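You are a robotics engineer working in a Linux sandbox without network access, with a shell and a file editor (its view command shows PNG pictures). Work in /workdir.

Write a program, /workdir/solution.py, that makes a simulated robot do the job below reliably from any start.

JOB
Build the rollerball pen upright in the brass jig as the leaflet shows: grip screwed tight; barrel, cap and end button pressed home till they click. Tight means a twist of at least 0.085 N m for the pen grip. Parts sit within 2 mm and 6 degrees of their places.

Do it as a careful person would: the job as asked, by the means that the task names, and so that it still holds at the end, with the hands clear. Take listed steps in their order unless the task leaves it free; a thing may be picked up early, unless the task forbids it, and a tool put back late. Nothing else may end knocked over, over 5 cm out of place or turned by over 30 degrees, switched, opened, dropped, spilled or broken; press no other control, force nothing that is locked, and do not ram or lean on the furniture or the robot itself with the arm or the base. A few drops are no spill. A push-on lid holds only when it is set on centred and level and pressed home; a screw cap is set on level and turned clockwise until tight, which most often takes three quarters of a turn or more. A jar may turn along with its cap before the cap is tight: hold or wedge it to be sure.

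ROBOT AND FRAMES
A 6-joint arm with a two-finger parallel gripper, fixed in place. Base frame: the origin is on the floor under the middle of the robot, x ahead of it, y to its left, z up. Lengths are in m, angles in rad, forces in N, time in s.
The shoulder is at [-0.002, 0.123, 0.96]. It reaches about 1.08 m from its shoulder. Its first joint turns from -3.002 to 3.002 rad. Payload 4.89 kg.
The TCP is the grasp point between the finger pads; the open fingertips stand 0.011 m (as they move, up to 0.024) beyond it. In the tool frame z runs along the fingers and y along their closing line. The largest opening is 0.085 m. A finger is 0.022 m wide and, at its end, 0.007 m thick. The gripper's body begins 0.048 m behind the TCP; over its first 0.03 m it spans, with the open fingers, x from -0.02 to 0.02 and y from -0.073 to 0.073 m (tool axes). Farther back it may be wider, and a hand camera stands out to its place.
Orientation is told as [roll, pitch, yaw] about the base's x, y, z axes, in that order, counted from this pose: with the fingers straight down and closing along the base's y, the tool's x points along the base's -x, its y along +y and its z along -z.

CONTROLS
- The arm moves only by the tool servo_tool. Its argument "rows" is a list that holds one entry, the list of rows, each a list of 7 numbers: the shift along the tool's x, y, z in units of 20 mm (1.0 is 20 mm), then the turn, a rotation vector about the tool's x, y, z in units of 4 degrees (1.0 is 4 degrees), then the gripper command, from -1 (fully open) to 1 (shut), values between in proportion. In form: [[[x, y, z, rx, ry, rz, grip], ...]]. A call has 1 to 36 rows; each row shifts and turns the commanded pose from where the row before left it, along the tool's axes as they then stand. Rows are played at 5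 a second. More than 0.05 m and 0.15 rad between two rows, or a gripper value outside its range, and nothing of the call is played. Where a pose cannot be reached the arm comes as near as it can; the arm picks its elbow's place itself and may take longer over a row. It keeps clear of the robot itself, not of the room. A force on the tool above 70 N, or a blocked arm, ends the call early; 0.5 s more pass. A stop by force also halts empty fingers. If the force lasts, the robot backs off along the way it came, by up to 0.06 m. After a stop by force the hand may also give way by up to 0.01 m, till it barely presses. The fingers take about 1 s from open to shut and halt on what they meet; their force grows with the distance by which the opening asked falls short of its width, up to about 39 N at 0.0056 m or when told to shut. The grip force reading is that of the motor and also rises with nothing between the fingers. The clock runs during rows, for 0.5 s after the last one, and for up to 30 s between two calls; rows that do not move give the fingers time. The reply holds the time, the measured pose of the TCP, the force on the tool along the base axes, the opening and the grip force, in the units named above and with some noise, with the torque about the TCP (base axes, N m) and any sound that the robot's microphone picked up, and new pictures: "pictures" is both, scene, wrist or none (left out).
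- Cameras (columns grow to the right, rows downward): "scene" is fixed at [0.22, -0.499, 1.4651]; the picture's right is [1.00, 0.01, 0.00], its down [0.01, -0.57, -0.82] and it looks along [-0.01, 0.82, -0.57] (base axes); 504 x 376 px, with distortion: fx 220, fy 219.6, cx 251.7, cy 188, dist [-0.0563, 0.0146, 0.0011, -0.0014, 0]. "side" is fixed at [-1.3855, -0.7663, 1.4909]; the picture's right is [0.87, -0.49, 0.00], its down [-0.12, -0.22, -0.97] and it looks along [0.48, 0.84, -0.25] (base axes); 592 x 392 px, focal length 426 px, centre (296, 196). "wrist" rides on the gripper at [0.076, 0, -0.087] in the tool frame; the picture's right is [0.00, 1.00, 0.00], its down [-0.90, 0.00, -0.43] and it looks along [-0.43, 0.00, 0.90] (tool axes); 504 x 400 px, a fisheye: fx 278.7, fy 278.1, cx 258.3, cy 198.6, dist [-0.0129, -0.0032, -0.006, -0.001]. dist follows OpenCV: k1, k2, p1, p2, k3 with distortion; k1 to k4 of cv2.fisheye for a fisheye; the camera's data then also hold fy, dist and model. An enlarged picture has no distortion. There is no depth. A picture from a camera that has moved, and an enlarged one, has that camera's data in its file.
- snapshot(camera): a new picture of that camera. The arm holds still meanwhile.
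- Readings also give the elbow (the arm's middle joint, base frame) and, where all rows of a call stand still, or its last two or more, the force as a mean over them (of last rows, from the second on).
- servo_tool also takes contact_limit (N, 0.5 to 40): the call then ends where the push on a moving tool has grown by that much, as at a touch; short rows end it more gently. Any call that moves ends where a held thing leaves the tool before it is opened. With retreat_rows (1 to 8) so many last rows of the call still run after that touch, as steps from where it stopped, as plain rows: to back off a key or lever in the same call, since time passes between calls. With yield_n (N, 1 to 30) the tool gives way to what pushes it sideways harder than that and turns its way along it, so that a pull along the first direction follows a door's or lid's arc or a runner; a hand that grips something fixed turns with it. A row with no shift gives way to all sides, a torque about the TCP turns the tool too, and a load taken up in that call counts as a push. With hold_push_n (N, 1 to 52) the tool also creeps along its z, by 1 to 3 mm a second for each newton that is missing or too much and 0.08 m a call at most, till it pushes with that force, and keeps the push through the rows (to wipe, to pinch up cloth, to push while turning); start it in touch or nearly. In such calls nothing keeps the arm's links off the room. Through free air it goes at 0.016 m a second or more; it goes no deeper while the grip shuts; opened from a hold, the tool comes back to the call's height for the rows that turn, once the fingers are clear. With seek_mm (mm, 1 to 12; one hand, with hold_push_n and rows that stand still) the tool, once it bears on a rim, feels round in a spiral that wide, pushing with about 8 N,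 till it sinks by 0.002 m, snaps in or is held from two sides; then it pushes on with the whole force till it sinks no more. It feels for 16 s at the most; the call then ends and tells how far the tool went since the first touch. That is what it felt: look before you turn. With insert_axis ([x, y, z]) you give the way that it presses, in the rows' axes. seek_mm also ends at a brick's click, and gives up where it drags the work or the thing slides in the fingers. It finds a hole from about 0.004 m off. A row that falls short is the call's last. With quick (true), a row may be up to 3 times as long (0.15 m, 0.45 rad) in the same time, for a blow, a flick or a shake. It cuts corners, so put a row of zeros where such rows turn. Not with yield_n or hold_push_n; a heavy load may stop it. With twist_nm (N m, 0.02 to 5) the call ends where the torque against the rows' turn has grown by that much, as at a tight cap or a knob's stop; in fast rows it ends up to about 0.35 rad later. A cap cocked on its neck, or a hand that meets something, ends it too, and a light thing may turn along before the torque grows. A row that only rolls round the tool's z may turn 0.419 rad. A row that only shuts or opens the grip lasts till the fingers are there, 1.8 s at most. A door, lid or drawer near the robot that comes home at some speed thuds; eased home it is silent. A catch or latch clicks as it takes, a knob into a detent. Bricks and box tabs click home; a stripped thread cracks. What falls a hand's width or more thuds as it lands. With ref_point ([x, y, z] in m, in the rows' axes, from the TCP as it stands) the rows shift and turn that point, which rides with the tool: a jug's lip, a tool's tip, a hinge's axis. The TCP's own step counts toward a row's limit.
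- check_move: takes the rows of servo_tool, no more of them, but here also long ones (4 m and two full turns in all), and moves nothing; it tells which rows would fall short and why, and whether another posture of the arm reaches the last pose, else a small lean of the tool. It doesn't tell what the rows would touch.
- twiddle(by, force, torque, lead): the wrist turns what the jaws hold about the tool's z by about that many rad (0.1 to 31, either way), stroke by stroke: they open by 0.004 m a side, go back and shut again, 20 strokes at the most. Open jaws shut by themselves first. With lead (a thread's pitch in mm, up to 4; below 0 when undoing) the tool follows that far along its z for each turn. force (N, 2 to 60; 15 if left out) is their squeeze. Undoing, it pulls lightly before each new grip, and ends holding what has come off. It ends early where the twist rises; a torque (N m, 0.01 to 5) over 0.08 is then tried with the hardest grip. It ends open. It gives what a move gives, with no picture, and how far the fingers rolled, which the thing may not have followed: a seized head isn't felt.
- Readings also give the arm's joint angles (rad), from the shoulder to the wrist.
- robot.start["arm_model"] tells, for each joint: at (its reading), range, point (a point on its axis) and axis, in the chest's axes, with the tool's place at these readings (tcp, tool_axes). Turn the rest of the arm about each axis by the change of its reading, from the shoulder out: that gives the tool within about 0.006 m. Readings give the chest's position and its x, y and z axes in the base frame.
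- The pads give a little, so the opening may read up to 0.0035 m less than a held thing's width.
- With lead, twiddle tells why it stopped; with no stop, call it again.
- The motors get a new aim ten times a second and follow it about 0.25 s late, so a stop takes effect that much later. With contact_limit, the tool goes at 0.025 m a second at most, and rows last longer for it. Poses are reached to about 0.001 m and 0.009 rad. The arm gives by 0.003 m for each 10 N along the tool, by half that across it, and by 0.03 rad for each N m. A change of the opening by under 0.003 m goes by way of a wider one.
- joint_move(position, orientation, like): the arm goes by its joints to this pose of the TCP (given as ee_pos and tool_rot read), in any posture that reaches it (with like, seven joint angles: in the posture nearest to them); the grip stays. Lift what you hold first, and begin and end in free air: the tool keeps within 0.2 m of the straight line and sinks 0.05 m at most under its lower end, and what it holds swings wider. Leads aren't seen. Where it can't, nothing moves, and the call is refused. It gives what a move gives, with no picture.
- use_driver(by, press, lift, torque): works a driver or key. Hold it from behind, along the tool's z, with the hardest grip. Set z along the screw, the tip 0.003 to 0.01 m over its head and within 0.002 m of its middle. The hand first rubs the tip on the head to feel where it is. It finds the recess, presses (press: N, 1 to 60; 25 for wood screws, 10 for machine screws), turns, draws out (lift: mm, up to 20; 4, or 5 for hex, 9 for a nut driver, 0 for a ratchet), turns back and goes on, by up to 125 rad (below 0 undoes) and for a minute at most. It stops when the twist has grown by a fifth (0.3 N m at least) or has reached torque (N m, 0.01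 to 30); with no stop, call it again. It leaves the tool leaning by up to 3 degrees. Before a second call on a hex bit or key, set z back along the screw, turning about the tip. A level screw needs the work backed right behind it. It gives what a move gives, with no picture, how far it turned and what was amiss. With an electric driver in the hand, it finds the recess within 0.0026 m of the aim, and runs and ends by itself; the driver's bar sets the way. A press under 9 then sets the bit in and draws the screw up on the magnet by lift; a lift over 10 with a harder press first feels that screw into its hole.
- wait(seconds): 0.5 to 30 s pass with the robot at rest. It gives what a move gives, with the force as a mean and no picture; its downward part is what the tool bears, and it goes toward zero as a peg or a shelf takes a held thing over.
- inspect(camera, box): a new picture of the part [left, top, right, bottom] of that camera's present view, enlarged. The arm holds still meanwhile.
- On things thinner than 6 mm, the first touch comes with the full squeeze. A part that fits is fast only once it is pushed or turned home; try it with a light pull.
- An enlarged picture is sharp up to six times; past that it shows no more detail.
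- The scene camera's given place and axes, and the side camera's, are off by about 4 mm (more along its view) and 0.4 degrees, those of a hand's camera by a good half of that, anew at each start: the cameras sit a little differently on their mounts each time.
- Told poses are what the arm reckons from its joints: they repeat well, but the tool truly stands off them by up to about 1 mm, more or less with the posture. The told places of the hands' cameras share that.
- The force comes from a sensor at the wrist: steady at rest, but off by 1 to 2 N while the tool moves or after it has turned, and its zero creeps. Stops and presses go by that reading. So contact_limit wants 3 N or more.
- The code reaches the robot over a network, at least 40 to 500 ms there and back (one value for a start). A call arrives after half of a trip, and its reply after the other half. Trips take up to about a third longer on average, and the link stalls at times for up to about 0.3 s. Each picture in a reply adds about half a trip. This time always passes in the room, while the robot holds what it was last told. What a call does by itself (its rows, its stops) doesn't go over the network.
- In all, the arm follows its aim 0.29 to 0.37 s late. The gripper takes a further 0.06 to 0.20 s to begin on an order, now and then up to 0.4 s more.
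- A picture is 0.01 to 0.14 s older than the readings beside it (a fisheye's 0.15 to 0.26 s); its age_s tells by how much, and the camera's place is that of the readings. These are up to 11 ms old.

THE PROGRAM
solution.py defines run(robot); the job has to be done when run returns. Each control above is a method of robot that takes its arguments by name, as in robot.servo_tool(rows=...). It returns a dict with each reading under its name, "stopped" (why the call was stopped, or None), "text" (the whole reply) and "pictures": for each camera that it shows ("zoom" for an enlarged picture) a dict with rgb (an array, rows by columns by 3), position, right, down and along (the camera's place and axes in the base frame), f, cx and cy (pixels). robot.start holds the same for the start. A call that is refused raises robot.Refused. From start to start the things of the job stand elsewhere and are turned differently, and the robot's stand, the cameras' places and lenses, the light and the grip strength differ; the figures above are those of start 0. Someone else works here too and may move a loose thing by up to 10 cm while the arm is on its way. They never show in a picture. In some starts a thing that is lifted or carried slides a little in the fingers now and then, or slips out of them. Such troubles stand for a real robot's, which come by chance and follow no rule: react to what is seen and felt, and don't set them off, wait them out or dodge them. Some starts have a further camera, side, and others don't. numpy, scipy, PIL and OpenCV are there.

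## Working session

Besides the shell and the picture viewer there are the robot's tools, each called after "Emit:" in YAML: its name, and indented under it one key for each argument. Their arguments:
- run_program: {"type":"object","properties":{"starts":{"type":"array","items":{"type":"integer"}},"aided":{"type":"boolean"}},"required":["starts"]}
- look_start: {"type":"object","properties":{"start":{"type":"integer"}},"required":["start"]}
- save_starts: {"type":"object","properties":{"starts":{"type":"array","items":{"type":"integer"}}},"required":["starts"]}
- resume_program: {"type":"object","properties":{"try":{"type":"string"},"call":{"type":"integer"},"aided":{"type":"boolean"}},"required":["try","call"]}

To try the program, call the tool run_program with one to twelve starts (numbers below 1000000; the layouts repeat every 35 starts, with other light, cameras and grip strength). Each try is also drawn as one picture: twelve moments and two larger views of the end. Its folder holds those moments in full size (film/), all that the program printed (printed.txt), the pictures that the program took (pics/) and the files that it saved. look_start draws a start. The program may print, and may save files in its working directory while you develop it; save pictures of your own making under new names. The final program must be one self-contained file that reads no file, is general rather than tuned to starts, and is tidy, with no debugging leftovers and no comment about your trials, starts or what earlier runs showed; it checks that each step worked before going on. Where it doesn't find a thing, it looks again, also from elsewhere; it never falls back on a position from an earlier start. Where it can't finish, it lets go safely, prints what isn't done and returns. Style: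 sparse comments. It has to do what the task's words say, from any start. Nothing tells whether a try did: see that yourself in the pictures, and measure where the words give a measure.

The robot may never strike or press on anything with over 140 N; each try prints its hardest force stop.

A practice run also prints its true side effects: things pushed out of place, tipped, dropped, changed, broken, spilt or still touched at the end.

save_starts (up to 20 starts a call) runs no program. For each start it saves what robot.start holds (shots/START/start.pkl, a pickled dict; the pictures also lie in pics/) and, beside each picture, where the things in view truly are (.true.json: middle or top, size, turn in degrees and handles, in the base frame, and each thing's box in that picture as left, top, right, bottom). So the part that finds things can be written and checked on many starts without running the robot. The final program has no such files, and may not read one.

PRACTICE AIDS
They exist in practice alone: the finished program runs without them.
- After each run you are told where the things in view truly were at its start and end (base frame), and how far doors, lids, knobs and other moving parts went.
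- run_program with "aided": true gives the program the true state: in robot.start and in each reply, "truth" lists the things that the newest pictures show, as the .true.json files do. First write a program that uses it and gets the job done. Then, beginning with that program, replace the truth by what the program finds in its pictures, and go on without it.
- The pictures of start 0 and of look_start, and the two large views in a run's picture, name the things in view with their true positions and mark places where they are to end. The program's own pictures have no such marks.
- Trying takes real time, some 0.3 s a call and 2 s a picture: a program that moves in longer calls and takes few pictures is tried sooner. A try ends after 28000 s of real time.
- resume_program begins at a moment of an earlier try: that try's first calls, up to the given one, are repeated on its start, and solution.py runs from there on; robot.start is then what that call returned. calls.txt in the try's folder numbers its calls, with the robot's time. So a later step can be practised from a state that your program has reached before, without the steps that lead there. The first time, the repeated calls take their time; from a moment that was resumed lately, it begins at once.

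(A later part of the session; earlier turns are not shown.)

```bash
cd /workdir; cat src/h_grasps.py; cat dev/log.py dev/r1.py dev/off.py dev/offv.py; cat tools/truth.py tools/last.sh tools/mont.py
```

```text
# ---------------------------------------------------------------- choosing a grasp

LEANS = np.radians(np.arange(-54, 55, 9))
PAD_RIM = np.array([(x, 0, 0) for x in range(-10, 11, 2)] + list(itertools.product((-11, 11), [0], range(-24, 1, 2)))) * MM
STEEPEST = np.radians(62)

Clearance = collections.namedtuple("Clearance", "margin gap play cost")
Plan = collections.namedtuple("Plan", "score hand opening solid goal direct")
CLEARANCES = [Clearance(9 * MM, 3 * MM, 8 * MM, 0.0), Clearance(9 * MM, 1.3 * MM, 8 * MM, 0.1),
              Clearance(4 * MM, 1.3 * MM, 7 * MM, 0.25), Clearance(1.5 * MM, 0.6 * MM, 4.5 * MM, 0.5)]


class Grasps:
    """All ways to close the fingers across a part, or on the two faces of its disc, as arrays."""

    def __init__(self, part, pose, on_faces=False):
        low, high = part.zone
        touch = np.arange(low + 0.5 * MM, high, MM)[:, None] * UP
        heights = np.linspace(low - 4 * MM, high + 2 * MM, 14)
        self.solid, headings, offsets, along = part.shape.corners, HEADINGS, np.arange(-7, 8, 3.5) * MM, pose.axis
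        if on_faces:
            self.solid, touch = self.solid[self.solid[:, 0] < 9 * MM], part.middle + 4 * MM * ring_of(8)
            headings = bearing(pose.axis) + np.array([-0.5, 0.5]) * np.pi
            heights, offsets, along = np.arange(-8, 0) * MM, np.arange(-8, 9) * MM, UP
        elif abs(pose.axis[2]) < 0.99:
            headings, offsets = bearing(pose.axis) + np.array([0, np.pi]), np.arange(-9, 9, 0.75) * MM
        elif part.period:
            headings = pose.yaw + np.pi / 2 + np.arange(0, 6.2, part.period)
        turns = np.array([hand_turn(heading, lean) for heading in headings for lean in LEANS])
        t, h, o = np.indices((len(turns), len(heights), len(offsets))).reshape(3, -1)
        in_tool, axes = turns.transpose(0, 2, 1) @ pose.R, unit(along @ turns * [1, 0, 1])[t]
        across = in_tool[:, 1] @ self.solid.T
        self.width, self.R, self.lean = np.ptp(across, axis=1)[t], turns[t], LEANS[t % len(LEANS)]
        # The part's foot, seen from the point between the fingertips.
        foot = offsets[o, None] * np.cross(axes, Y) - heights[h, None] * axes
        x, _, z = np.moveaxis(foot[:, None] + (touch @ in_tool.transpose(0, 2, 1))[t], -1, 0)
        touching = (np.min([11 * MM - np.abs(x), -z, z + 26 * MM], 0) / (3 * MM)).clip(0, 1)
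        hold = (touching.sum(1) / min(len(touch), 12)).clip(max=1)
        rim = PAD_RIM - foot[:, None]
        aside = np.abs(dot(rim, np.cross(axes, Y)[:, None]))
        self.lowest = (dot(rim, axes[:, None]) + 2 * (aside - 4 * MM).clip(min=0)).min((1, 2))
        self.seat_lean = np.arctan2(-axes[:, 0], -axes[:, 2])
        foot += tip_length(self.width.min()) * UP - (across.min(1) + across.max(1))[t, None] / 2 * Y
        self.p = pose.p - np.einsum("nij,nj->ni", self.R, foot)
        easy, _, roll, _ = posture(self.p, self.R)
        self.usable = easy & posture(self.p + 0.06 * UP, self.R)[0] & (hold > 0.3)
        off_middle = np.sum(touching * np.abs(x), 1) / (touching.sum(1) + 1e-9)
        self.score = hold - 12 * off_middle - 0.12 * np.abs(self.lean) - 0.03 * np.abs(roll)


class Planner:
    """Finds a grasp that can take a part to its seat, or else to a roomier place."""

    def __init__(self, bench, part):
        self.part, self.jig, self.bench = part, bench.jig, bench
        self.around, self.beside_pen = bench.room(part), bench.room(part, *bench.built)
        self.pen = Room([(other.shape, pose) for other, pose in bench.built.items()], 0.0, self.jig.p)

    def reachable(self, pose, grasps, scores, clearance):
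        """The grasps, best first, at which the open hand touches nothing."""
        on_pen = np.linalg.norm((pose.p - self.jig.p)[:2]) < 6 * MM
        room, itself = self.beside_pen if on_pen else self.around, Room([(self.part.shape, pose)], 0.0, pose.p)
        order = np.flatnonzero(grasps.usable & np.isfinite(scores))
        points = np.concatenate(hand_points(round((grasps.width.min() + clearance.play) / MM)))
        for few in (points[points[:, 2] == points[:, 2].max()], points[::29]):
            order = order[room.sunk(few, grasps.p[order], grasps.R[order], clearance.margin) < -clearance.gap]
        order = order[np.argsort(-scores[order])]
        while len(order):
            batch, order = order[:150], order[150:]
            p, R, opening = grasps.p[batch], grasps.R[batch], grasps.width[batch].max() + clearance.play
            clear = room.lack(p, R, opening, clearance.margin) < -clearance.gap
            clear &= itself.sunk(np.concatenate(hand_points(round(opening / MM))), p, R, 0.5 * MM) < 0
            for index in batch[clear]:
                if grasps.usable[index]:
                    yield index, Pose(grasps.p[index], grasps.R[index]), opening
            order = order[grasps.usable[order]]

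    def seat(self, grasp, opening):
        """The best hand pose that holds the part on its seat, with its cost."""
        yaws = np.arange(0, 6.2, self.part.period if self.part is BARREL else np.pi / 12)
        seats = [self.jig @ upright(self.part.seat * UP, yaw) for yaw in yaws]
        p, R = stack([seat @ grasp.inverse() for seat in seats])
        easy, _, roll, _ = posture(p, R)
        easy &= posture(p + (self.part.mouth - self.part.seat + 0.04) * UP, R)[0]
        easy &= self.beside_pen.lack(p, R, opening, 4 * MM) < -1 * MM
        easy &= self.pen.sunk(hand_points(round(opening / MM))[1], p, R, 4 * MM) < 0
        crowded = self.beside_pen.lack(p, R, opening, 45 * MM) > 0
        cost = np.where(easy, 0.03 * np.abs(roll) + 0.1 * crowded + 0.1 * (self.part is CLIP) * (yaws != 0), np.inf)
        return cost.min(), Pose(p[cost.argmin()], R[cost.argmin()])

    def direct(self, pose):
        grasps, (worst, best), plans = Grasps(self.part, pose), self.part.clear, []
        scores = (grasps.score - 0.25 * np.abs(grasps.seat_lean) - 0.15 * (grasps.seat_lean > 0.45)
                  - 0.3 * (best - grasps.lowest).clip(min=0) / (best - worst))
        scores[(np.abs(grasps.seat_lean) > STEEPEST) | (grasps.lowest < worst)] = -np.inf
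        for clearance in CLEARANCES:
            grasps.usable &= scores - clearance.cost > max([plan.score for plan in plans], default=-np.inf)
            for index, hand, opening in self.reachable(pose, grasps, scores, clearance):
                cost, goal = self.seat(hand.inverse() @ pose, opening)
                if np.isfinite(cost):
                    plans.append(Plan(scores[index] - clearance.cost - cost, hand, opening, grasps.solid, goal, True))
                    break
                grasps.usable &= (np.abs(grasps.seat_lean - grasps.seat_lean[index]) > 0.05) | (
                    np.abs(grasps.lowest - grasps.lowest[index]) > 3 * MM)
        return max(plans, key=lambda plan: plan.score, default=None)

    def free_spots(self):
        """The roomiest places on the table between the jig, the slabs and the leaflet."""
        grid, fixtures = Grid(self.jig.p, 0.4, 4 * MM), self.bench.fixtures
        feet = np.concatenate([fixtures[shape](shape.slab.corners) for shape in (*SLABS, LEAFLET)])
        inside = cv2.fillConvexPoly(np.zeros((grid.count,) * 2, np.uint8), cv2.convexHull(grid.cells(feet)), 1)
        free = (grid.relief(self.around.things, 0) == 0) & (grid.relief([(LEAFLET, fixtures[LEAFLET])], 0, 0.04) == 0)
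        space = np.minimum(ndimage.distance_transform_edt(free), 3 * ndimage.distance_transform_edt(inside))
        return [grid.points(self.jig.p[2])[cell] for cell in peaks(np.float32(space), 11, 4, 3)]

    def set_down(self, grasp, opening, lean):
        """Hand poses that lay the held part on the table."""
        for spot, heading in itertools.product(self.free_spots(), HEADINGS[::2]):
            R = hand_turn(heading, lean)
            corners = grasp(self.part.shape.corners) @ R.T
            p = spot - np.r_[(corners.min(0) + corners.max(0))[:2] / 2, corners[:, 2].min()]
            lack = self.around.lack(p[None], R[None], opening, 6 * MM)[0] + 0.5 * MM
            if lack < 5 * MM and posture(p, R)[0] and posture(p + 0.06 * UP, R)[0]:
                yield Pose(p + max(0.0, lack) * UP, R)

    def detour(self, pose):
        """A grasp that lays the part down elsewhere, on its side if it stands on its head."""
        headlong, picks = pose.axis[2] < -0.7, []
        for on_faces in (False, True)[:1 + (self.part is CLIP and abs(pose.axis[2]) < 0.3)]:
            grasps = Grasps(self.part, pose, on_faces)
            leans = grasps.lean - headlong * np.copysign(np.pi / 2, grasps.lean)
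            scores = np.where(np.abs(leans) < 0.85, grasps.score, -np.inf)
            for clearance in CLEARANCES:
                for index, hand, opening in itertools.islice(self.reachable(pose, grasps, scores, clearance), 1):
                    picks.append((scores[index] - clearance.cost, hand, opening, grasps.solid, leans[index]))
        for score, hand, opening, solid, lean in sorted(picks, key=lambda pick: -pick[0]):
            grasp = hand.inverse() @ pose
            onward = [(self.direct(goal @ grasp), goal) for goal in self.set_down(grasp, opening, lean)]
            if onward:
                follow, goal = max(onward, key=lambda pair: pair[0].score if pair[0] else -1)
                return Plan(min(score, follow.score if follow else -1) - 0.25, hand, opening, solid, goal, False)
        return None

    def plan(self, pose):
        plans = [self.direct(pose)]
        if not plans[0] or plans[0].score < 0.15:
            plans.append(self.detour(pose))
        if not any(plans):
            raise Trouble(f"the {self.part.name} cannot be reached")
        return max(filter(None, plans), key=lambda plan: plan.score)


# ---- development logging
import pickle, time
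LOG = dict(log=[], truth={}, calls=[])
def say(*a):
    with np.printoptions(precision=2, suppress=True, linewidth=200): print(*a, file=open('say.txt', 'a'))
_zoom = Bench.zoom
def zoom(self, box):
    r = self.robot.inspect(camera="wrist", box=[float(e) for e in box]); pic = r["pictures"]["zoom"]
    import sys; f = sys._getframe(1); names = []
    while f and len(names) < 7: names.append(f.f_code.co_name); f = f.f_back
    tag = [n for n in names if n not in ('look', 'look_anew', 'look_twice', '<listcomp>', 'wrapped')][0]
    for t in r.get('truth') or []: LOG['truth'].setdefault(t['name'], t)
    LOG['log'].append(dict(tag=tag, pic=pic, p=self.arm.pose.p, R=self.arm.pose.R, w=self.arm.opening, truth=r.get('truth'), rp=r.get('ee_pos'), error=self.eye.error.copy(), gain=self.eye.gain.copy(),
        things={n: (p.p, p.R) for n, p in [*((k.name, v) for k, v in {**self.loose, **self.built}.items()), *((n, self.fixtures[s]) for n, s in dict(jig=JIG, leaflet=LEAFLET, board=BOARD, block=BLOCK).items() if s in self.fixtures)]},
        held=self.held and (self.held.name, self.grasp.p, self.grasp.R)))
    LOG.update(cp=self.eye.mount.p, cR=self.eye.mount.R, wrist={**self.robot.start['pictures']['wrist']} if 'wrist' in self.robot.start['pictures'] else None)
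    v = View(pic, self.arm.pose, self.arm.opening, self.eye); v.index = len(LOG['log']) - 1
    return v
Bench.zoom = zoom
def save(): pickle.dump(LOG, open('log.pkl', 'wb'))
def run(robot):
    b = Bench(robot)
    try:
        b.survey(); print('jig', (b.jig.p*1e3).round(1), 'cal', (b.eye.error*1e3).round(1), len(LOG['log']))
    finally: save()
# offline helpers
import sys,os,glob,pickle,time; sys.path.insert(0,'/workdir/tools')
for f in sorted(glob.glob('/workdir/src/*.py')): exec(compile(open(f).read(),f,'exec'))
from truth import truth
np.set_printoptions(precision=2,suppress=True,linewidth=160)
def data(run): return pickle.load(open(f'/workdir/runs/{run}/log.pkl','rb'))
STARTS=[35,36,37,39,42,47,55,57,59,61,63,65]
def alltruth(s,D):
    T=truth(s); T.update(D['truth']); return T
def montage(ims,out='/workdir/tmp/m.png',cols=4,size=378):
    M=np.zeros(((len(ims)+cols-1)//cols*size,cols*size,3),np.uint8)
    for k,i in enumerate(ims):
        if i.ndim==2: i=np.dstack([i]*3)
        s=size/max(i.shape[:2]); i=cv2.resize(np.clip(i,0,255).astype(np.uint8),None,fx=s,fy=s,interpolation=cv2.INTER_AREA if s<1 else cv2.INTER_LINEAR)[:size,:size]
        M[k//cols*size:k//cols*size+i.shape[0],k%cols*size:k%cols*size+i.shape[1]]=i[...,::-1]
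    cv2.imwrite(out,M)
def views(run,balance=('side',1),error=None):
    D=data(run); e=D['log'][0]; w=D['wrist']
    eye=Eye(w,Pose()); eye.mount=Pose(D['cp'],D['cR'])
    if error is not None: eye.error=np.array(error)*1e-3
    V=[]
    for e in D['log']:
        if e['pic'].get('model')=='fisheye': continue
        v=View(e['pic'],Pose(e['p'],e['R']),e['w'],eye); v.tag=e['tag']; V.append(v)
    if balance:
        eye.balance([v for v in V if v.tag==balance[0]][balance[1]])
        for v in V: v.classify()
    return V
def draw(v,items,col=(0,255,255),crop=None):
    im=v.rgb.clip(0,255).astype(np.uint8).copy(); k=1.0; o=np.zeros(2)
    if crop is not None:
        c=v.project(crop[0]); h=crop[1]*v.scale(crop[0]); k=200/h; o=c-h
        im=cv2.warpAffine(im,np.array([[k,0,-o[0]*k],[0,k,-o[1]*k]]),(400,400))
    for sh,pose in items:
        P=sh.outline(pose.local(v.camera.p))[0]
        for u in (v.project(pose(P))-o)*k:
            if abs(u).max()<2000: cv2.circle(im,(int(u[0]*16),int(u[1]*16)),10,col,-1,cv2.LINE_AA,4)
    return im
SH={p.name:p.shape for p in PARTS}; SH.update(jig=JIG,leaflet=LEAFLET,board=BOARD,block=BLOCK)
def load(run,tags=None,only=None):
    D=data(run); eye=Eye(D['log'][0]['pic'],Pose()); eye.mount=Pose(D['cp'],D['cR']); eye.error=D['log'][-1]['error']; eye.gain=D['log'][-1]['gain']; V=[]
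    for i,e in enumerate(D['log']):
        if tags and e['tag'] not in tags: continue
        if only is not None and i not in only: continue
        v=View(e['pic'],Pose(e['p'],e['R']),e['w'],eye); v.tag=e['tag']; v.index=i; v.part=e.get('part'); v.truth={t['name']:t for t in e['truth'] or []}
        v.things={n:Pose(*p) for n,p in e['things'].items()}
        if e['held']: v.things[e['held'][0]]=v.hand@Pose(*e['held'][1:])
        V.append(v)
    return V,D
def overlay(v,things=None,crop=None): return draw(v,[(SH[n],p) for n,p in (things or v.things).items()],crop=crop)
TN={'barrel':'pen barrel','refill':'ink refill','trim ring':'trim ring','grip':'pen grip','cap':'pen cap','clip':'pocket clip','end button':'end button'}
def bench(V,fix):
    b=Bench.__new__(Bench); b.eye=V[0].eye; b.jig=fix['jig']; b.fixtures={JIG:fix['jig'],LEAFLET:fix['leaflet'],WALL:fix['leaflet']}
    if 'board' in fix: b.fixtures[BOARD]=fix['board']
    if 'block' in fix: b.fixtures[BLOCK]=fix['block']
    b.loose={}; b.built={}; b.held=None; b.surveyed=True
    return b
def perr(part,pose,t):
    "error of the bounding box middle against truth (mm), tilt found, tilt true"
    if pose is None or t is None: return None
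    c=pose((part.shape.corners.min(0)+part.shape.corners.max(0))/2)
    return ((c-t['centre'])*1e3).round(1), round(np.degrees(np.arccos(pose.axis[2].clip(-1,1)))), t['tilt']
from multiprocessing import Pool
cv2.setNumThreads(1)
def fixtures(run): return {n:Pose(*p) for n,p in pickle.load(open('/workdir/tmp/fix2.pkl','rb'))[run].items()}
def runtruth(run,D):
    T=truth(int(run.split('start')[1])); T.update(D['truth']); return T
def runlist(pat): return [os.path.basename(r) for r in sorted(glob.glob('/workdir/runs/'+pat)) if not r.endswith('start72')]
import pickle,json,glob,os,numpy as np
def truth(s):
    th={}; f='/workdir/tmp/truth.pkl'
    if os.path.exists(f): th.update(pickle.load(open(f,'rb')).get(s%35,{}))
    for f in glob.glob(f'/workdir/shots/{s%35}/pics/*.true.json'):
        for t in json.load(open(f))['things']: th[t['name']]=t
    if 'trim ring' not in th and 'ink refill' in th and 'pen barrel' in th:
        a,b=th['ink refill'],th['pen barrel']; th['trim ring']=dict(a,centre=[*(np.add(a['centre'],b['centre'])[:2]/2),.94])
    return th
if __name__=='__main__':
    out={}
    for f in glob.glob('/workdir/runs/02[23]*/log.pkl'):
        s=int(f.split('start')[1].split('/')[0]); out.setdefault(s%35,{}).update(pickle.load(open(f,'rb'))['truth'])
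    pickle.dump(out,open('/workdir/tmp/truth.pkl','wb'))
# usage: last.sh cols scale
cd /workdir; d=$(ls -d runs/* | tail -1); echo $d; cat $d/say.txt; python3 tools/mont.py tmp/m.png ${1:-4} ${2:-0.75} $d/pics/*zoom.png
import sys,cv2,numpy as np
def mont(files,out,cols=3,scale=1.0,label=True):
    ims=[]
    for f in files:
        im=cv2.imread(f)
        if scale!=1: im=cv2.resize(im,None,fx=scale,fy=scale,interpolation=cv2.INTER_AREA if scale<1 else cv2.INTER_CUBIC)
        if label: cv2.putText(im,f[-28:],(3,14),cv2.FONT_HERSHEY_SIMPLEX,0.45,(0,255,255),1)
        ims.append(im)
    h=max(i.shape[0] for i in ims); w=max(i.shape[1] for i in ims)
    rows=(len(ims)+cols-1)//cols
    M=np.zeros((rows*h,cols*w,3),np.uint8)
    for k,i in enumerate(ims): M[k//cols*h:k//cols*h+i.shape[0],k%cols*w:k%cols*w+i.shape[1]]=i
    cv2.imwrite(out,M)
if __name__=='__main__':
    mont(sys.argv[4:],sys.argv[1],int(sys.argv[2]),float(sys.argv[3]))
```

```bash
cd /workdir; cat dev/e10.py dev/e11.py dev/e13.py dev/e14.py; ls runs | tail -30; ls runs/020_start3; cat runs/020_start3/printed.txt | head -30; cat runs/014_start3/say.txt 2>/dev/null| tail; cat runs/014_start3/printed.txt | tail -20
```

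```text
def run(robot):
    A=Arm(robot); A.g=1-2*0.03/0.085; A.play(zrows(A,0.06,0.015))
    ih=pick(A,np.array([617.13,255.15,912.2])*mm,0.034,rad(76),0.5,0.034,deep=0.012,lift=0.13,tag='cap')
    hover(A,ih,J+[0,0,0.104],rad(-20),0.5,gap=0.04,tag='cap')
    press(A,0.02,4,0.002); A.zoom(J+[0,0,0.115],0.03,'in')
    for k in range(5):
        r=press(A,0.007,10)
        if 'heard' in r['text']: break
    let(A,0.034,0.05); A.zoom(J+[0,0,0.135],0.035,'done'); say(A.truth['pen cap'])
    P=np.array([0.456,0.271,0.925]); A.grip(0.085)
    for y,t in ((0,0),(1.2,0),(2.2,0),(-1.2,0.3),(0.6,0.5),(-2.2,0)):
        p,R=view(A,P,y,t,0.16); q,Q=A.cmd
        A.path([(np.r_[q[:2],1.13],Q),(np.r_[p[:2],1.13],R),(p,R)],hold=2); A.zoom(P,0.028,'clip')
    A.save()
def run(robot):
    A=Arm(robot); A.g=1-2*0.03/0.085; A.play(zrows(A,0.06,0.015))
    p=np.array([468.42,264.39,926.3])*mm; zc=unit([.9,-.42,0]); lat=np.cross(UP,zc)
    yaw=np.arctan2(lat[1],lat[0]); R=down(yaw)
    g=p+zc*0.002-lat*0.004; g[2]=0.9184+0.002+0.0245
    A.g=1-2*0.016/0.085; q,Q=A.cmd
    A.path([(np.r_[q[:2],1.13],Q),(np.r_[g[:2],1.13],R),(g+[0,0,0.03],R)]); A.move(g,R,step=0.01); settle(A,g,R)
    A.zoom(p,0.03,'pre'); say(short(A.grip(0.0,1))); A.zoom(p,0.03,'pinched'); say(A.truth['pocket clip'])
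    A.play(zrows(A,0.02,0.01)); g2=np.array([0.425,0.28,g[2]]); A.move(g2+[0,0,0.02],R,step=0.01)
    press(A,0.021,4,0.002); say(short(A.grip(0.016,1))); A.play(zrows(A,0.04,0.01))
    p2=p+g2-g; A.zoom(p2,0.03,'put'); say(A.truth['pocket clip'],p2); A.grip(0.085)
    for y,t in ((0,0),(1.6,0),(-1.2,0.3)):
        P,R=view(A,p2-zc*0.01,y,t,0.16); q,Q=A.cmd
        A.path([(np.r_[q[:2],1.1],Q),(np.r_[P[:2],1.1],R),(P,R)],hold=2); A.zoom(p2-zc*0.01,0.028,'clip')
    A.save()
def run(robot):
    A=Arm(robot); A.g=1.0
    p,R=A.pose(); ax=R.T@(-UP)
    r=A.play([[0]*6+[1.0]]*3,hold_push_n=6,seek_mm=3,insert_axis=[float(x) for x in ax]); say(short(r)); say(r.keys())
    A.cmd=A.pose(); A.zoom(J+[0,0,0.155],0.02,'in'); say(A.truth['pocket clip'])
    let(A,0.032,0.03); A.zoom(J+[0,0,0.15],0.035,'done'); say(A.truth['pocket clip'])
    A.play(zrows(A,0.04,0.01))
    ih=pick(A,np.array([484.68,46.97,900.3])*mm,0.007,rad(10),0.0,0.034,deep=0.019,lift=0.05,tag='button')
    hover(A,ih,J+[0,0,0.161],rad(-20),0.0,gap=0.004,tag='button')
    for k in range(5):
        r=press(A,0.005,8); say(A.truth['end button'])
        if 'heard' in r['text']: break
    let(A,0.034,0.05); A.zoom(J+[0,0,0.155],0.035,'done'); say(A.truth['end button'],A.truth['pocket clip'])
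    A.save()
def run(robot):
    A=Arm(robot); p,R=A.pose(); B=np.array([.06,0,0]); az=np.arctan2(p[1],p[0]-.06)
    P=B+[.44*np.cos(az),.44*np.sin(az),1.45]
    A.path([(np.r_[p[:2],1.33],R),(P,down(az,.35))],hold=2); A.box([30,0,265,235],'pan'); A.box([240,0,475,235],'pan')
    T=A.truth; a=np.array(T.get('trim ring',T.get('pen barrel'))['centre']); b=np.array(T.get('peg board',T.get('pocket clip'))['centre']); c=(a+b)/2; c[2]=.92; d=unit((a-b)*[1,1,0])
    A.zoom(c,0.12,'jig'); 
    az=np.arctan2(c[1],c[0]-.06); r=np.hypot(c[0]-.06,c[1])
    u=np.array([np.cos(az),np.sin(az),0]); v=np.cross(UP,u)
    P=B+u*max(.42,r-.25)+[0,0,1.33]; A.path([(P,down(az,.2))],hold=2)
    for k in(-.2,0,.2): A.zoom(c+d*k,0.15,'over')
    P=c+v*.24-u*.1; P[2]=1.28; A.path([(P,down(az-1.3,.3))],hold=2)
    for k in(-.2,0,.2): A.zoom(c+d*k,0.15,'side')
    A.save()
022_start47
022_start55
022_start57
022_start59
022_start61
022_start63
022_start65
023_start70
023_start71
023_start77
024_start100
024_start70
024_start72
024_start82
024_start90
024_start92
024_start96
024_start98
025_start106
025_start107
025_start108
025_start112
025_start117
025_start119
025_start125
025_start127
025_start129
025_start131
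025_start135
025_start137
calls.txt
film
film.png
log.pkl
pics
printed.txt
say.txt
solution.py
strokes: 5
stopped: the twist at the wrist rose to the torque asked for ee_pos: [0.6252, 0.2859, 1.0331] | contact_force: [0.5, -0.5, -1.6] | mean force: [0.43, -0.32, -1.48] | grip_width: 0.022 | fingers rolled: 6.824 | strokes: 5 | stopped: the twist at the wrist rose to the torque asked for
['stopped', 'text', 't', 'ee_pos', 'tool_rot', 'contact_force', 'mean force', 'torque', 'grip_width', 'grip_force', 'joint angles', 'elbow', 'chest position', 'chest axes', 'fingers rolled', 'strokes', 'truth', 'pictures']
{'name': 'pen grip', 'centre': [0.626, 0.286, 1.019], 'size': [0.014, 0.014, 0.03], 'yaw': 56.0, 'tilt': 0, 'foot_top_z': [1.004, 1.034]}
: [[1.0, 0.0, 0.0], [0.0, 1.0, 0.0], [0.0, 0.0, 1.0]]
fingers rolled: 0.0
strokes: 2
stopped: the twist at the wrist rose to the torque asked for ee_pos: [0.6252, 0.2861, 1.0329] | contact_force: [0.6, -0.4, -0.8] | mean force: [0.56, -0.03, -0.89] | grip_width: 0.0217 | fingers rolled: 0.0 | strokes: 2 | stopped: the twist at the wrist rose to the torque asked for
['stopped', 'text', 't', 'ee_pos', 'tool_rot', 'contact_force', 'mean force', 'torque', 'grip_width', 'grip_force', 'joint angles', 'elbow', 'chest position', 'chest axes', 'fingers rolled', 'strokes', 'truth', 'pictures']
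{'name': 'pen grip', 'centre': [0.626, 0.286, 1.019], 'size': [0.014, 0.014, 0.03], 'yaw': 56.0, 'tilt': 0, 'foot_top_z': [1.004, 1.034]}
```

View /workdir/start0/pics/000_side.png

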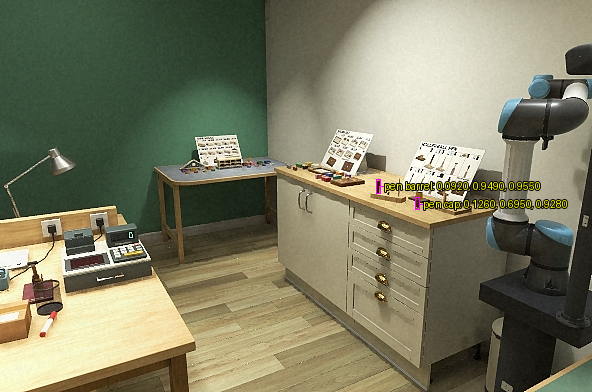

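```bash
cd /workdir; sed -n 1,200p dev/base.py; cat runs/020_start3/say.txt | cut -c1-400; cat runs/020_start3/calls.txt | tail -30 | cut -c1-200
```

```text
import numpy as np, pickle, time
from scipy.spatial.transform import Rotation as Rot
R0=np.diag([-1.,1,-1]); UP=np.array([0,0,1.])
def rv(v): return Rot.from_rotvec(v).as_matrix()
def Rz(a): return rv([0,0,a])
def wrap(a): return (a+np.pi)%(2*np.pi)-np.pi
def unit(v): v=np.asarray(v,float); return v/np.linalg.norm(v)
def down(yaw,tilt=0.0):
    return Rz(yaw)@rv([0,-tilt,0])@R0
def ik(p,R):
    z=R[:,2]; W=p-0.242*z-[0.06,0,0.96]; r=np.hypot(W[0],W[1])
    if r<0.15: return None
    q0=np.arctan2(W[1],W[0])-np.arcsin(0.134/r)
    u=np.array([np.cos(q0),np.sin(q0),0]); v=np.array([-u[1],u[0],0])
    e=unit(np.cross(z,v)); w=W-0.1*e; a,b=w@u,w[2]
    c=(a*a+b*b-0.425**2-0.392**2)/(2*0.425*0.392)
    if abs(c)>1: return None
    q3=np.arccos(c); q1=np.arctan2(a,b)-np.arctan2(0.392*np.sin(q3),0.425+0.392*c)
    q4=q1+q3-np.arctan2(-e[2],e@u); q5=np.arccos(z@v)
    q6=np.arctan2(-R[:,0]@np.cross(z,e),-R[:,0]@e)
    return np.array([q0,q1,q3,q4,q5,q6])
def split(p,R):
    z=R[:,2]; ax=np.cross(-UP,z); s=np.linalg.norm(ax)
    sw=ax/max(s,1e-9)*np.arctan2(s,-z[2]); x=rv(sw).T@R[:,0]
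    q=ik(p,R); yaw=np.arctan2(-x[1],-x[0])
    ref=q[0]-q[5] if q is not None else np.arctan2(p[1],p[0])
    return np.r_[p,sw,ref+wrap(yaw-ref)]
def join(s): return s[:3],rv(s[3:6])@Rz(s[6])@R0
def project(pic,P):
    d=np.atleast_2d(P)-pic['position']
    x,y,z=d@pic['right'],d@pic['down'],d@pic['along']
    if pic.get('model')=='fisheye':
        r=np.hypot(x,y); t=np.arctan2(r,z); k=pic['dist']
        s=t*(1+k[0]*t**2+k[1]*t**4+k[2]*t**6+k[3]*t**8)/np.maximum(r,1e-12)
        u,v=x*s,y*s
    else:
        u,v=x/z,y/z
        if pic.get('model')=='radial':
            k1,k2,p1,p2,k3=pic['dist']; q=u*u+v*v; g=1+k1*q+k2*q*q+k3*q**3
            u,v=u*g+2*p1*u*v+p2*(q+2*u*u), v*g+p1*(q+2*v*v)+2*p2*u*v
    return np.c_[pic['f']*u+pic['cx'],pic.get('fy',pic['f'])*v+pic['cy']]
class Arm:
    def __init__(s,robot):
        s.r=robot; s.last=robot.start; s.g=-1.0; s.log=[]; s.truth={}
        s.note(robot.start); s.cmd=s.pose()
        s.wrist=robot.start['pictures'].get('wrist') or robot.snapshot(camera='wrist')['pictures']['wrist']
        p,R=s.pose(); w=s.wrist
        s.cp=R.T@(w['position']-p); s.cR=R.T@np.c_[w['right'],w['down'],w['along']]
    def note(s,r):
        for t in r.get('truth') or []: s.truth[t['name']]=t
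    def pose(s):
        return np.array(s.last['ee_pos']),Rot.from_euler('xyz',s.last['tool_rot']).as_matrix()@R0
    def rows(s,goals,step=0.04,turn=0.13):
        p,R=s.cmd; out=[]
        for g in goals:
            a,b=split(p,R),split(np.asarray(g[0],float),g[1]); d=b-a
            n=max(1,int(np.ceil(max(np.linalg.norm(d[:3])/step,np.hypot(np.linalg.norm(d[3:6]),d[6])/turn))))
            for k in range(1,n+1):
                q,Q=join(a+d*k/n)
                out.append([*(R.T@(q-p)/0.02),*(Rot.from_matrix(R.T@Q).as_rotvec()/np.radians(4)),s.g]); p,R=q,Q
        return out
    def play(s,rows,**kw):
        for i in range(0,len(rows),36):
            s.last=s.r.servo_tool(rows=[[[float(x) for x in r] for r in rows[i:i+36]]],**kw)
            s.note(s.last); p,R=s.cmd
            for r in rows[i:i+36]: p,R=p+R@np.array(r[:3])*0.02,R@rv(np.array(r[3:6])*np.radians(4))
            s.cmd=(p,R)
            if s.last['stopped']: s.cmd=s.pose(); break
        return s.last
    def path(s,goals,step=0.04,turn=0.13,hold=1,**kw):
        r=s.play(s.rows(goals,step,turn)+[[0]*6+[s.g]]*hold,**kw)
        q,Q=s.pose(); p,R=goals[-1]
        say('err',np.round((q-p)*1e3,1),np.round(np.degrees(Rot.from_matrix(Q@R.T).as_rotvec()),2),r['stopped'],r['contact_force'],'t',r['t'])
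        return r
    def move(s,p,R,**kw): return s.path([(np.asarray(p,float),R)],**kw)
    def grip(s,w,hold=0):
        s.g=float(np.clip(1-2*w/0.085,-1,1)); return s.play([[0]*6+[s.g]]*(1+hold))
    def keep(s,r,cam,tag):
        z=r['pictures'][cam]; p,R=s.pose(); s.note(r)
        s.log.append(dict(tag=tag,pic=z,p=p,R=R,truth=r.get('truth'),q=s.last['joint angles'],w=s.last['grip_width'],rp=r.get('ee_pos'),rr=r.get('tool_rot')))
        return z
    def snap(s,tag='',cam='wrist'): return s.keep(s.r.snapshot(camera=cam),cam,tag)
    def box(s,b,tag='',cam='wrist'): return s.keep(s.r.inspect(camera=cam,box=[float(x) for x in b]),'zoom',tag)
    def zoom(s,P,half,tag=''):
        p,R=s.pose(); w=dict(s.wrist); C=R@s.cR
        w.update(position=p+R@s.cp,right=C[:,0],down=C[:,1],along=C[:,2])
        u,v=project(w,P)[0]; h=max(42,half/np.linalg.norm(P-w['position'])*w['f'])
        return s.box([max(0,u-h),max(0,v-h),min(504,u+h),min(400,v+h)],tag)
    def save(s): pickle.dump(dict(log=s.log,truth=s.truth,wrist=s.wrist,cp=s.cp,cR=s.cR),open('log.pkl','wb'))
def say(*a): print(*a,file=open('say.txt','a'))
def view(A,P,yaw,tilt,dist,off=0.2):
    """pose that puts P at dist from the camera, off rad above its axis"""
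    R=down(yaw,tilt); a=np.arcsin(0.43)-off
    return np.asarray(P)-R@(np.array([0.076,0,-0.087])+dist*np.array([-np.sin(a),0,np.cos(a)])),R
def sidezoom(A,P,half,tag,cam='scene'):
    w=A.r.start['pictures'][cam]; u,v=project(w,P)[0]; h=max(32,half/np.linalg.norm(P-w['position'])*w['f'])
    H,W=w['rgb'].shape[:2]
    return A.box([max(0,u-h),max(0,v-h),min(W,u+h),min(H,v+h)],tag,cam)
def err(A,p,R):
    q,Q=A.pose(); return q-p,Rot.from_matrix(Q@R.T).as_rotvec()
def short(r): return short0(r).replace('the force on the tool changed by as much as was asked; the commanded pose now lies on the row\'s line, as far along as the tool got','CONTACT')
def short0(r): return ' | '.join(l for l in r['text'].split('\n') if not l.startswith(('t:','chest','elbow','joint','tool_rot','torque','grip_force')))
def settle(A,p,R,n=4,tol=0.00025):
    """p: wanted TCP position with the rotation as it stands"""
    for i in range(n):
        d=p-A.pose()[0]
        if np.linalg.norm(d[:2])<tol: break
        c,C=A.cmd; say('  d',np.round(d*1e3,1))
        A.path([(c+d*[1,1,0]+[0,0,0.002]+0.0015*unit(d*[1,1,0]),C),(c+d*[1,1,0],C)],hold=0)
    say('settled',i,np.round((A.pose()[0]-p)*1e3,1))
def align(A,inhand,target):
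    """bring the tool-frame point onto the target"""
    p,R=A.pose(); settle(A,target-R@inhand,R)
def press(A,dz,lim,step=0.001):
    r=A.play(zrows(A,-dz,step),contact_limit=lim); say('press',dz,lim,short(r)); return r
def zrows(A,dz,step,g=None):
    p,R=A.cmd; n=max(1,int(np.ceil(abs(dz)/step-1e-6)))
    return [[*(R.T@UP*dz/n/0.02),0,0,0,A.g]]*n

def pick(A,foot,h,yaw,lean,w,deep=0.012,lift=0.06,shut=0.0,tag=''):
    R=down(yaw,lean); g=foot+[0,0,h]-R[:,2]*deep; q,Q=A.cmd
    A.g=1-2*w/0.085
    A.path([(np.r_[q[:2],1.13],Q),(np.r_[g[:2],1.13],R),(g+[0,0,0.03],R)]); A.move(g,R,step=0.015); settle(A,g,R)
    p,R=A.pose(); ih=R.T@(foot-p); ih[1]=0
    say(short(A.grip(shut,1))); A.play(zrows(A,lift,0.01)); p,R=A.pose(); A.zoom(p+R@ih+[0,0,h/2],0.02+h/4,'held '+tag)
    return ih
def hover(A,ih,T,yaw,lean,gap=0.004,tag=''):
    R=down(yaw,lean); h=T+[0,0,gap]-R@ih; q,Q=A.cmd; z=max(1.13,h[2]+0.04)
    A.path([(np.r_[q[:2],z],Q),(np.r_[h[:2],z],R),(h+[0,0,0.015],R)]); A.move(h,R,step=0.01); align(A,ih,T+[0,0,gap])
    A.zoom(T+[0,0,0.004],0.02,'hover '+tag)
def let(A,w,up=0.05):
    say(short(A.grip(w))); A.play(zrows(A,up,0.015))
mm=1e-3; rad=np.radians
J=np.array([624.93,287.26,900.4])*mm
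ee_pos: [0.6032, 0.2988, 1.0732] | contact_force: [1.0, 0.4, 5.7] | mean force: [0.25, 0.03, 5.48] | grip_width: 0.0163 | the tool went since the first touch: [-0.0014, -0.0019, 0.0]
dict_keys(['stopped', 'text', 't', 'ee_pos', 'tool_rot', 'contact_force', 'mean force', 'torque', 'grip_width', 'grip_force', 'joint angles', 'elbow', "joints allow a turn about the tool's z of", 'the tool went since the first touch', 'chest position', 'chest axes', 'truth', 'pictures'])
{'name': 'pocket clip', 'centre': [0.624, 0.287, 1.046], 'size': [0.02, 0.018, 0.038], 'yaw': 32.0, 'tilt': 1, 'foot_top_z': [1.027, 1.065]}
ee_pos: [0.6031, 0.299, 1.0732] | contact_force: [-0.1, 0.3, -0.8] | mean force: [-0.04, 0.31, -0.56] | grip_width: 0.0325
{'name': 'pocket clip', 'centre': [0.625, 0.275, 1.048], 'size': [0.02, 0.018, 0.038], 'yaw': 12.0, 'tilt': 43, 'foot_top_z': [1.026, 1.069]}
err [ 0.2 -1.6 -1.2] [-0.28  0.24  0.49] None [-0.6, 3.6, -1.6] t 436.2
err [ 0.4 -1.7 -1.4] [-0.28  0.24  0.49] None [-0.9, 3.5, -1.2] t 438.0
  d [-0.4  1.7  1.4]
err [ 0.3 -1.6 -1.4] [-0.28  0.24  0.49] None [-1.0, 3.5, -2.0] t 439.4
settled 1 [-0.1  0.  -1.4]
ee_pos: [0.4846, 0.047, 0.9249] | contact_force: [-1.1, 3.2, -2.1] | mean force: [-0.97, 3.4, -2.02] | grip_width: 0.0156
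err [-0.3 -0.1 -3.5] [-0.32  0.3   0.41] None [-0.9, 3.2, -0.3] t 447.9
err [-0.1 -0.3 -2.8] [-0.32  0.3   0.41] None [-0.6, 2.9, -1.0] t 449.4
  d [0.3 0.5 2.8]
err [-0.4  0.2 -3.1] [-0.32  0.3   0.41] None [-0.6, 3.3, -0.9] t 450.8
  d [ 0.3 -0.5  3.1]
err [-0.3  0.3 -3.4] [-0.32  0.3   0.41] None [-0.7, 3.2, -0.8] t 452.2
settled 2 [ 0.1  0.1 -3.4]
press 0.005 8 ee_pos: [0.6248, 0.2876, 1.0817] | contact_force: [-0.5, 0.2, -0.1] | grip_width: 0.0156
{'name': 'end button', 'centre': [0.626, 0.287, 1.064], 'size': [0.016, 0.016, 0.014], 'yaw': 107.0, 'tilt': 0, 'foot_top_z': [1.057, 1.071]}
press 0.005 8 ee_pos: [0.6248, 0.2876, 1.0791] | contact_force: [-1.0, -0.4, 5.7] | grip_width: 0.0156 | heard: snap
{'name': 'end button', 'centre': [0.626, 0.287, 1.061], 'size': [0.016, 0.016, 0.014], 'yaw': 107.0, 'tilt': 0, 'foot_top_z': [1.054, 1.068]}
ee_pos: [0.6248, 0.2876, 1.0791] | contact_force: [-0.4, -0.3, -0.4] | mean force: [-0.26, -0.26, -0.14] | grip_width: 0.034
{'name': 'end button', 'centre': [0.626, 0.287, 1.061], 'size': [0.016, 0.016, 0.014], 'yaw': 107.0, 'tilt': 0, 'foot_top_z': [1.054, 1.068]} {'name': 'pocket clip', 'centre': [0.627, 0.287, 1.035], 'size': [0.02, 0.018, 0.038], 'yaw': 13.0, 'tilt': 0, 'foot_top_z': [1.016, 1.054]}
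157 398.4 s servo_tool
158 399.8 s servo_tool
159 400.1 s inspect
160 405.0 s servo_tool
161 405.3 s inspect
162 407.8 s servo_tool
163 408.1 s inspect
164 408.6 s snapshot
165 426.3 s servo_tool
166 426.6 s inspect
167 428.6 s servo_tool
168 430.0 s servo_tool
169 430.3 s inspect
170 432.2 s servo_tool
171 436.2 s servo_tool
172 438.0 s servo_tool
173 439.4 s servo_tool
174 441.6 s servo_tool
175 443.6 s servo_tool
176 443.9 s inspect
177 447.9 s servo_tool
178 449.4 s servo_tool
179 450.8 s servo_tool
180 452.2 s servo_tool
181 452.6 s inspect
182 454.7 s servo_tool
183 456.7 s servo_tool
184 458.7 s servo_tool
185 460.5 s servo_tool
186 460.8 s inspect
```

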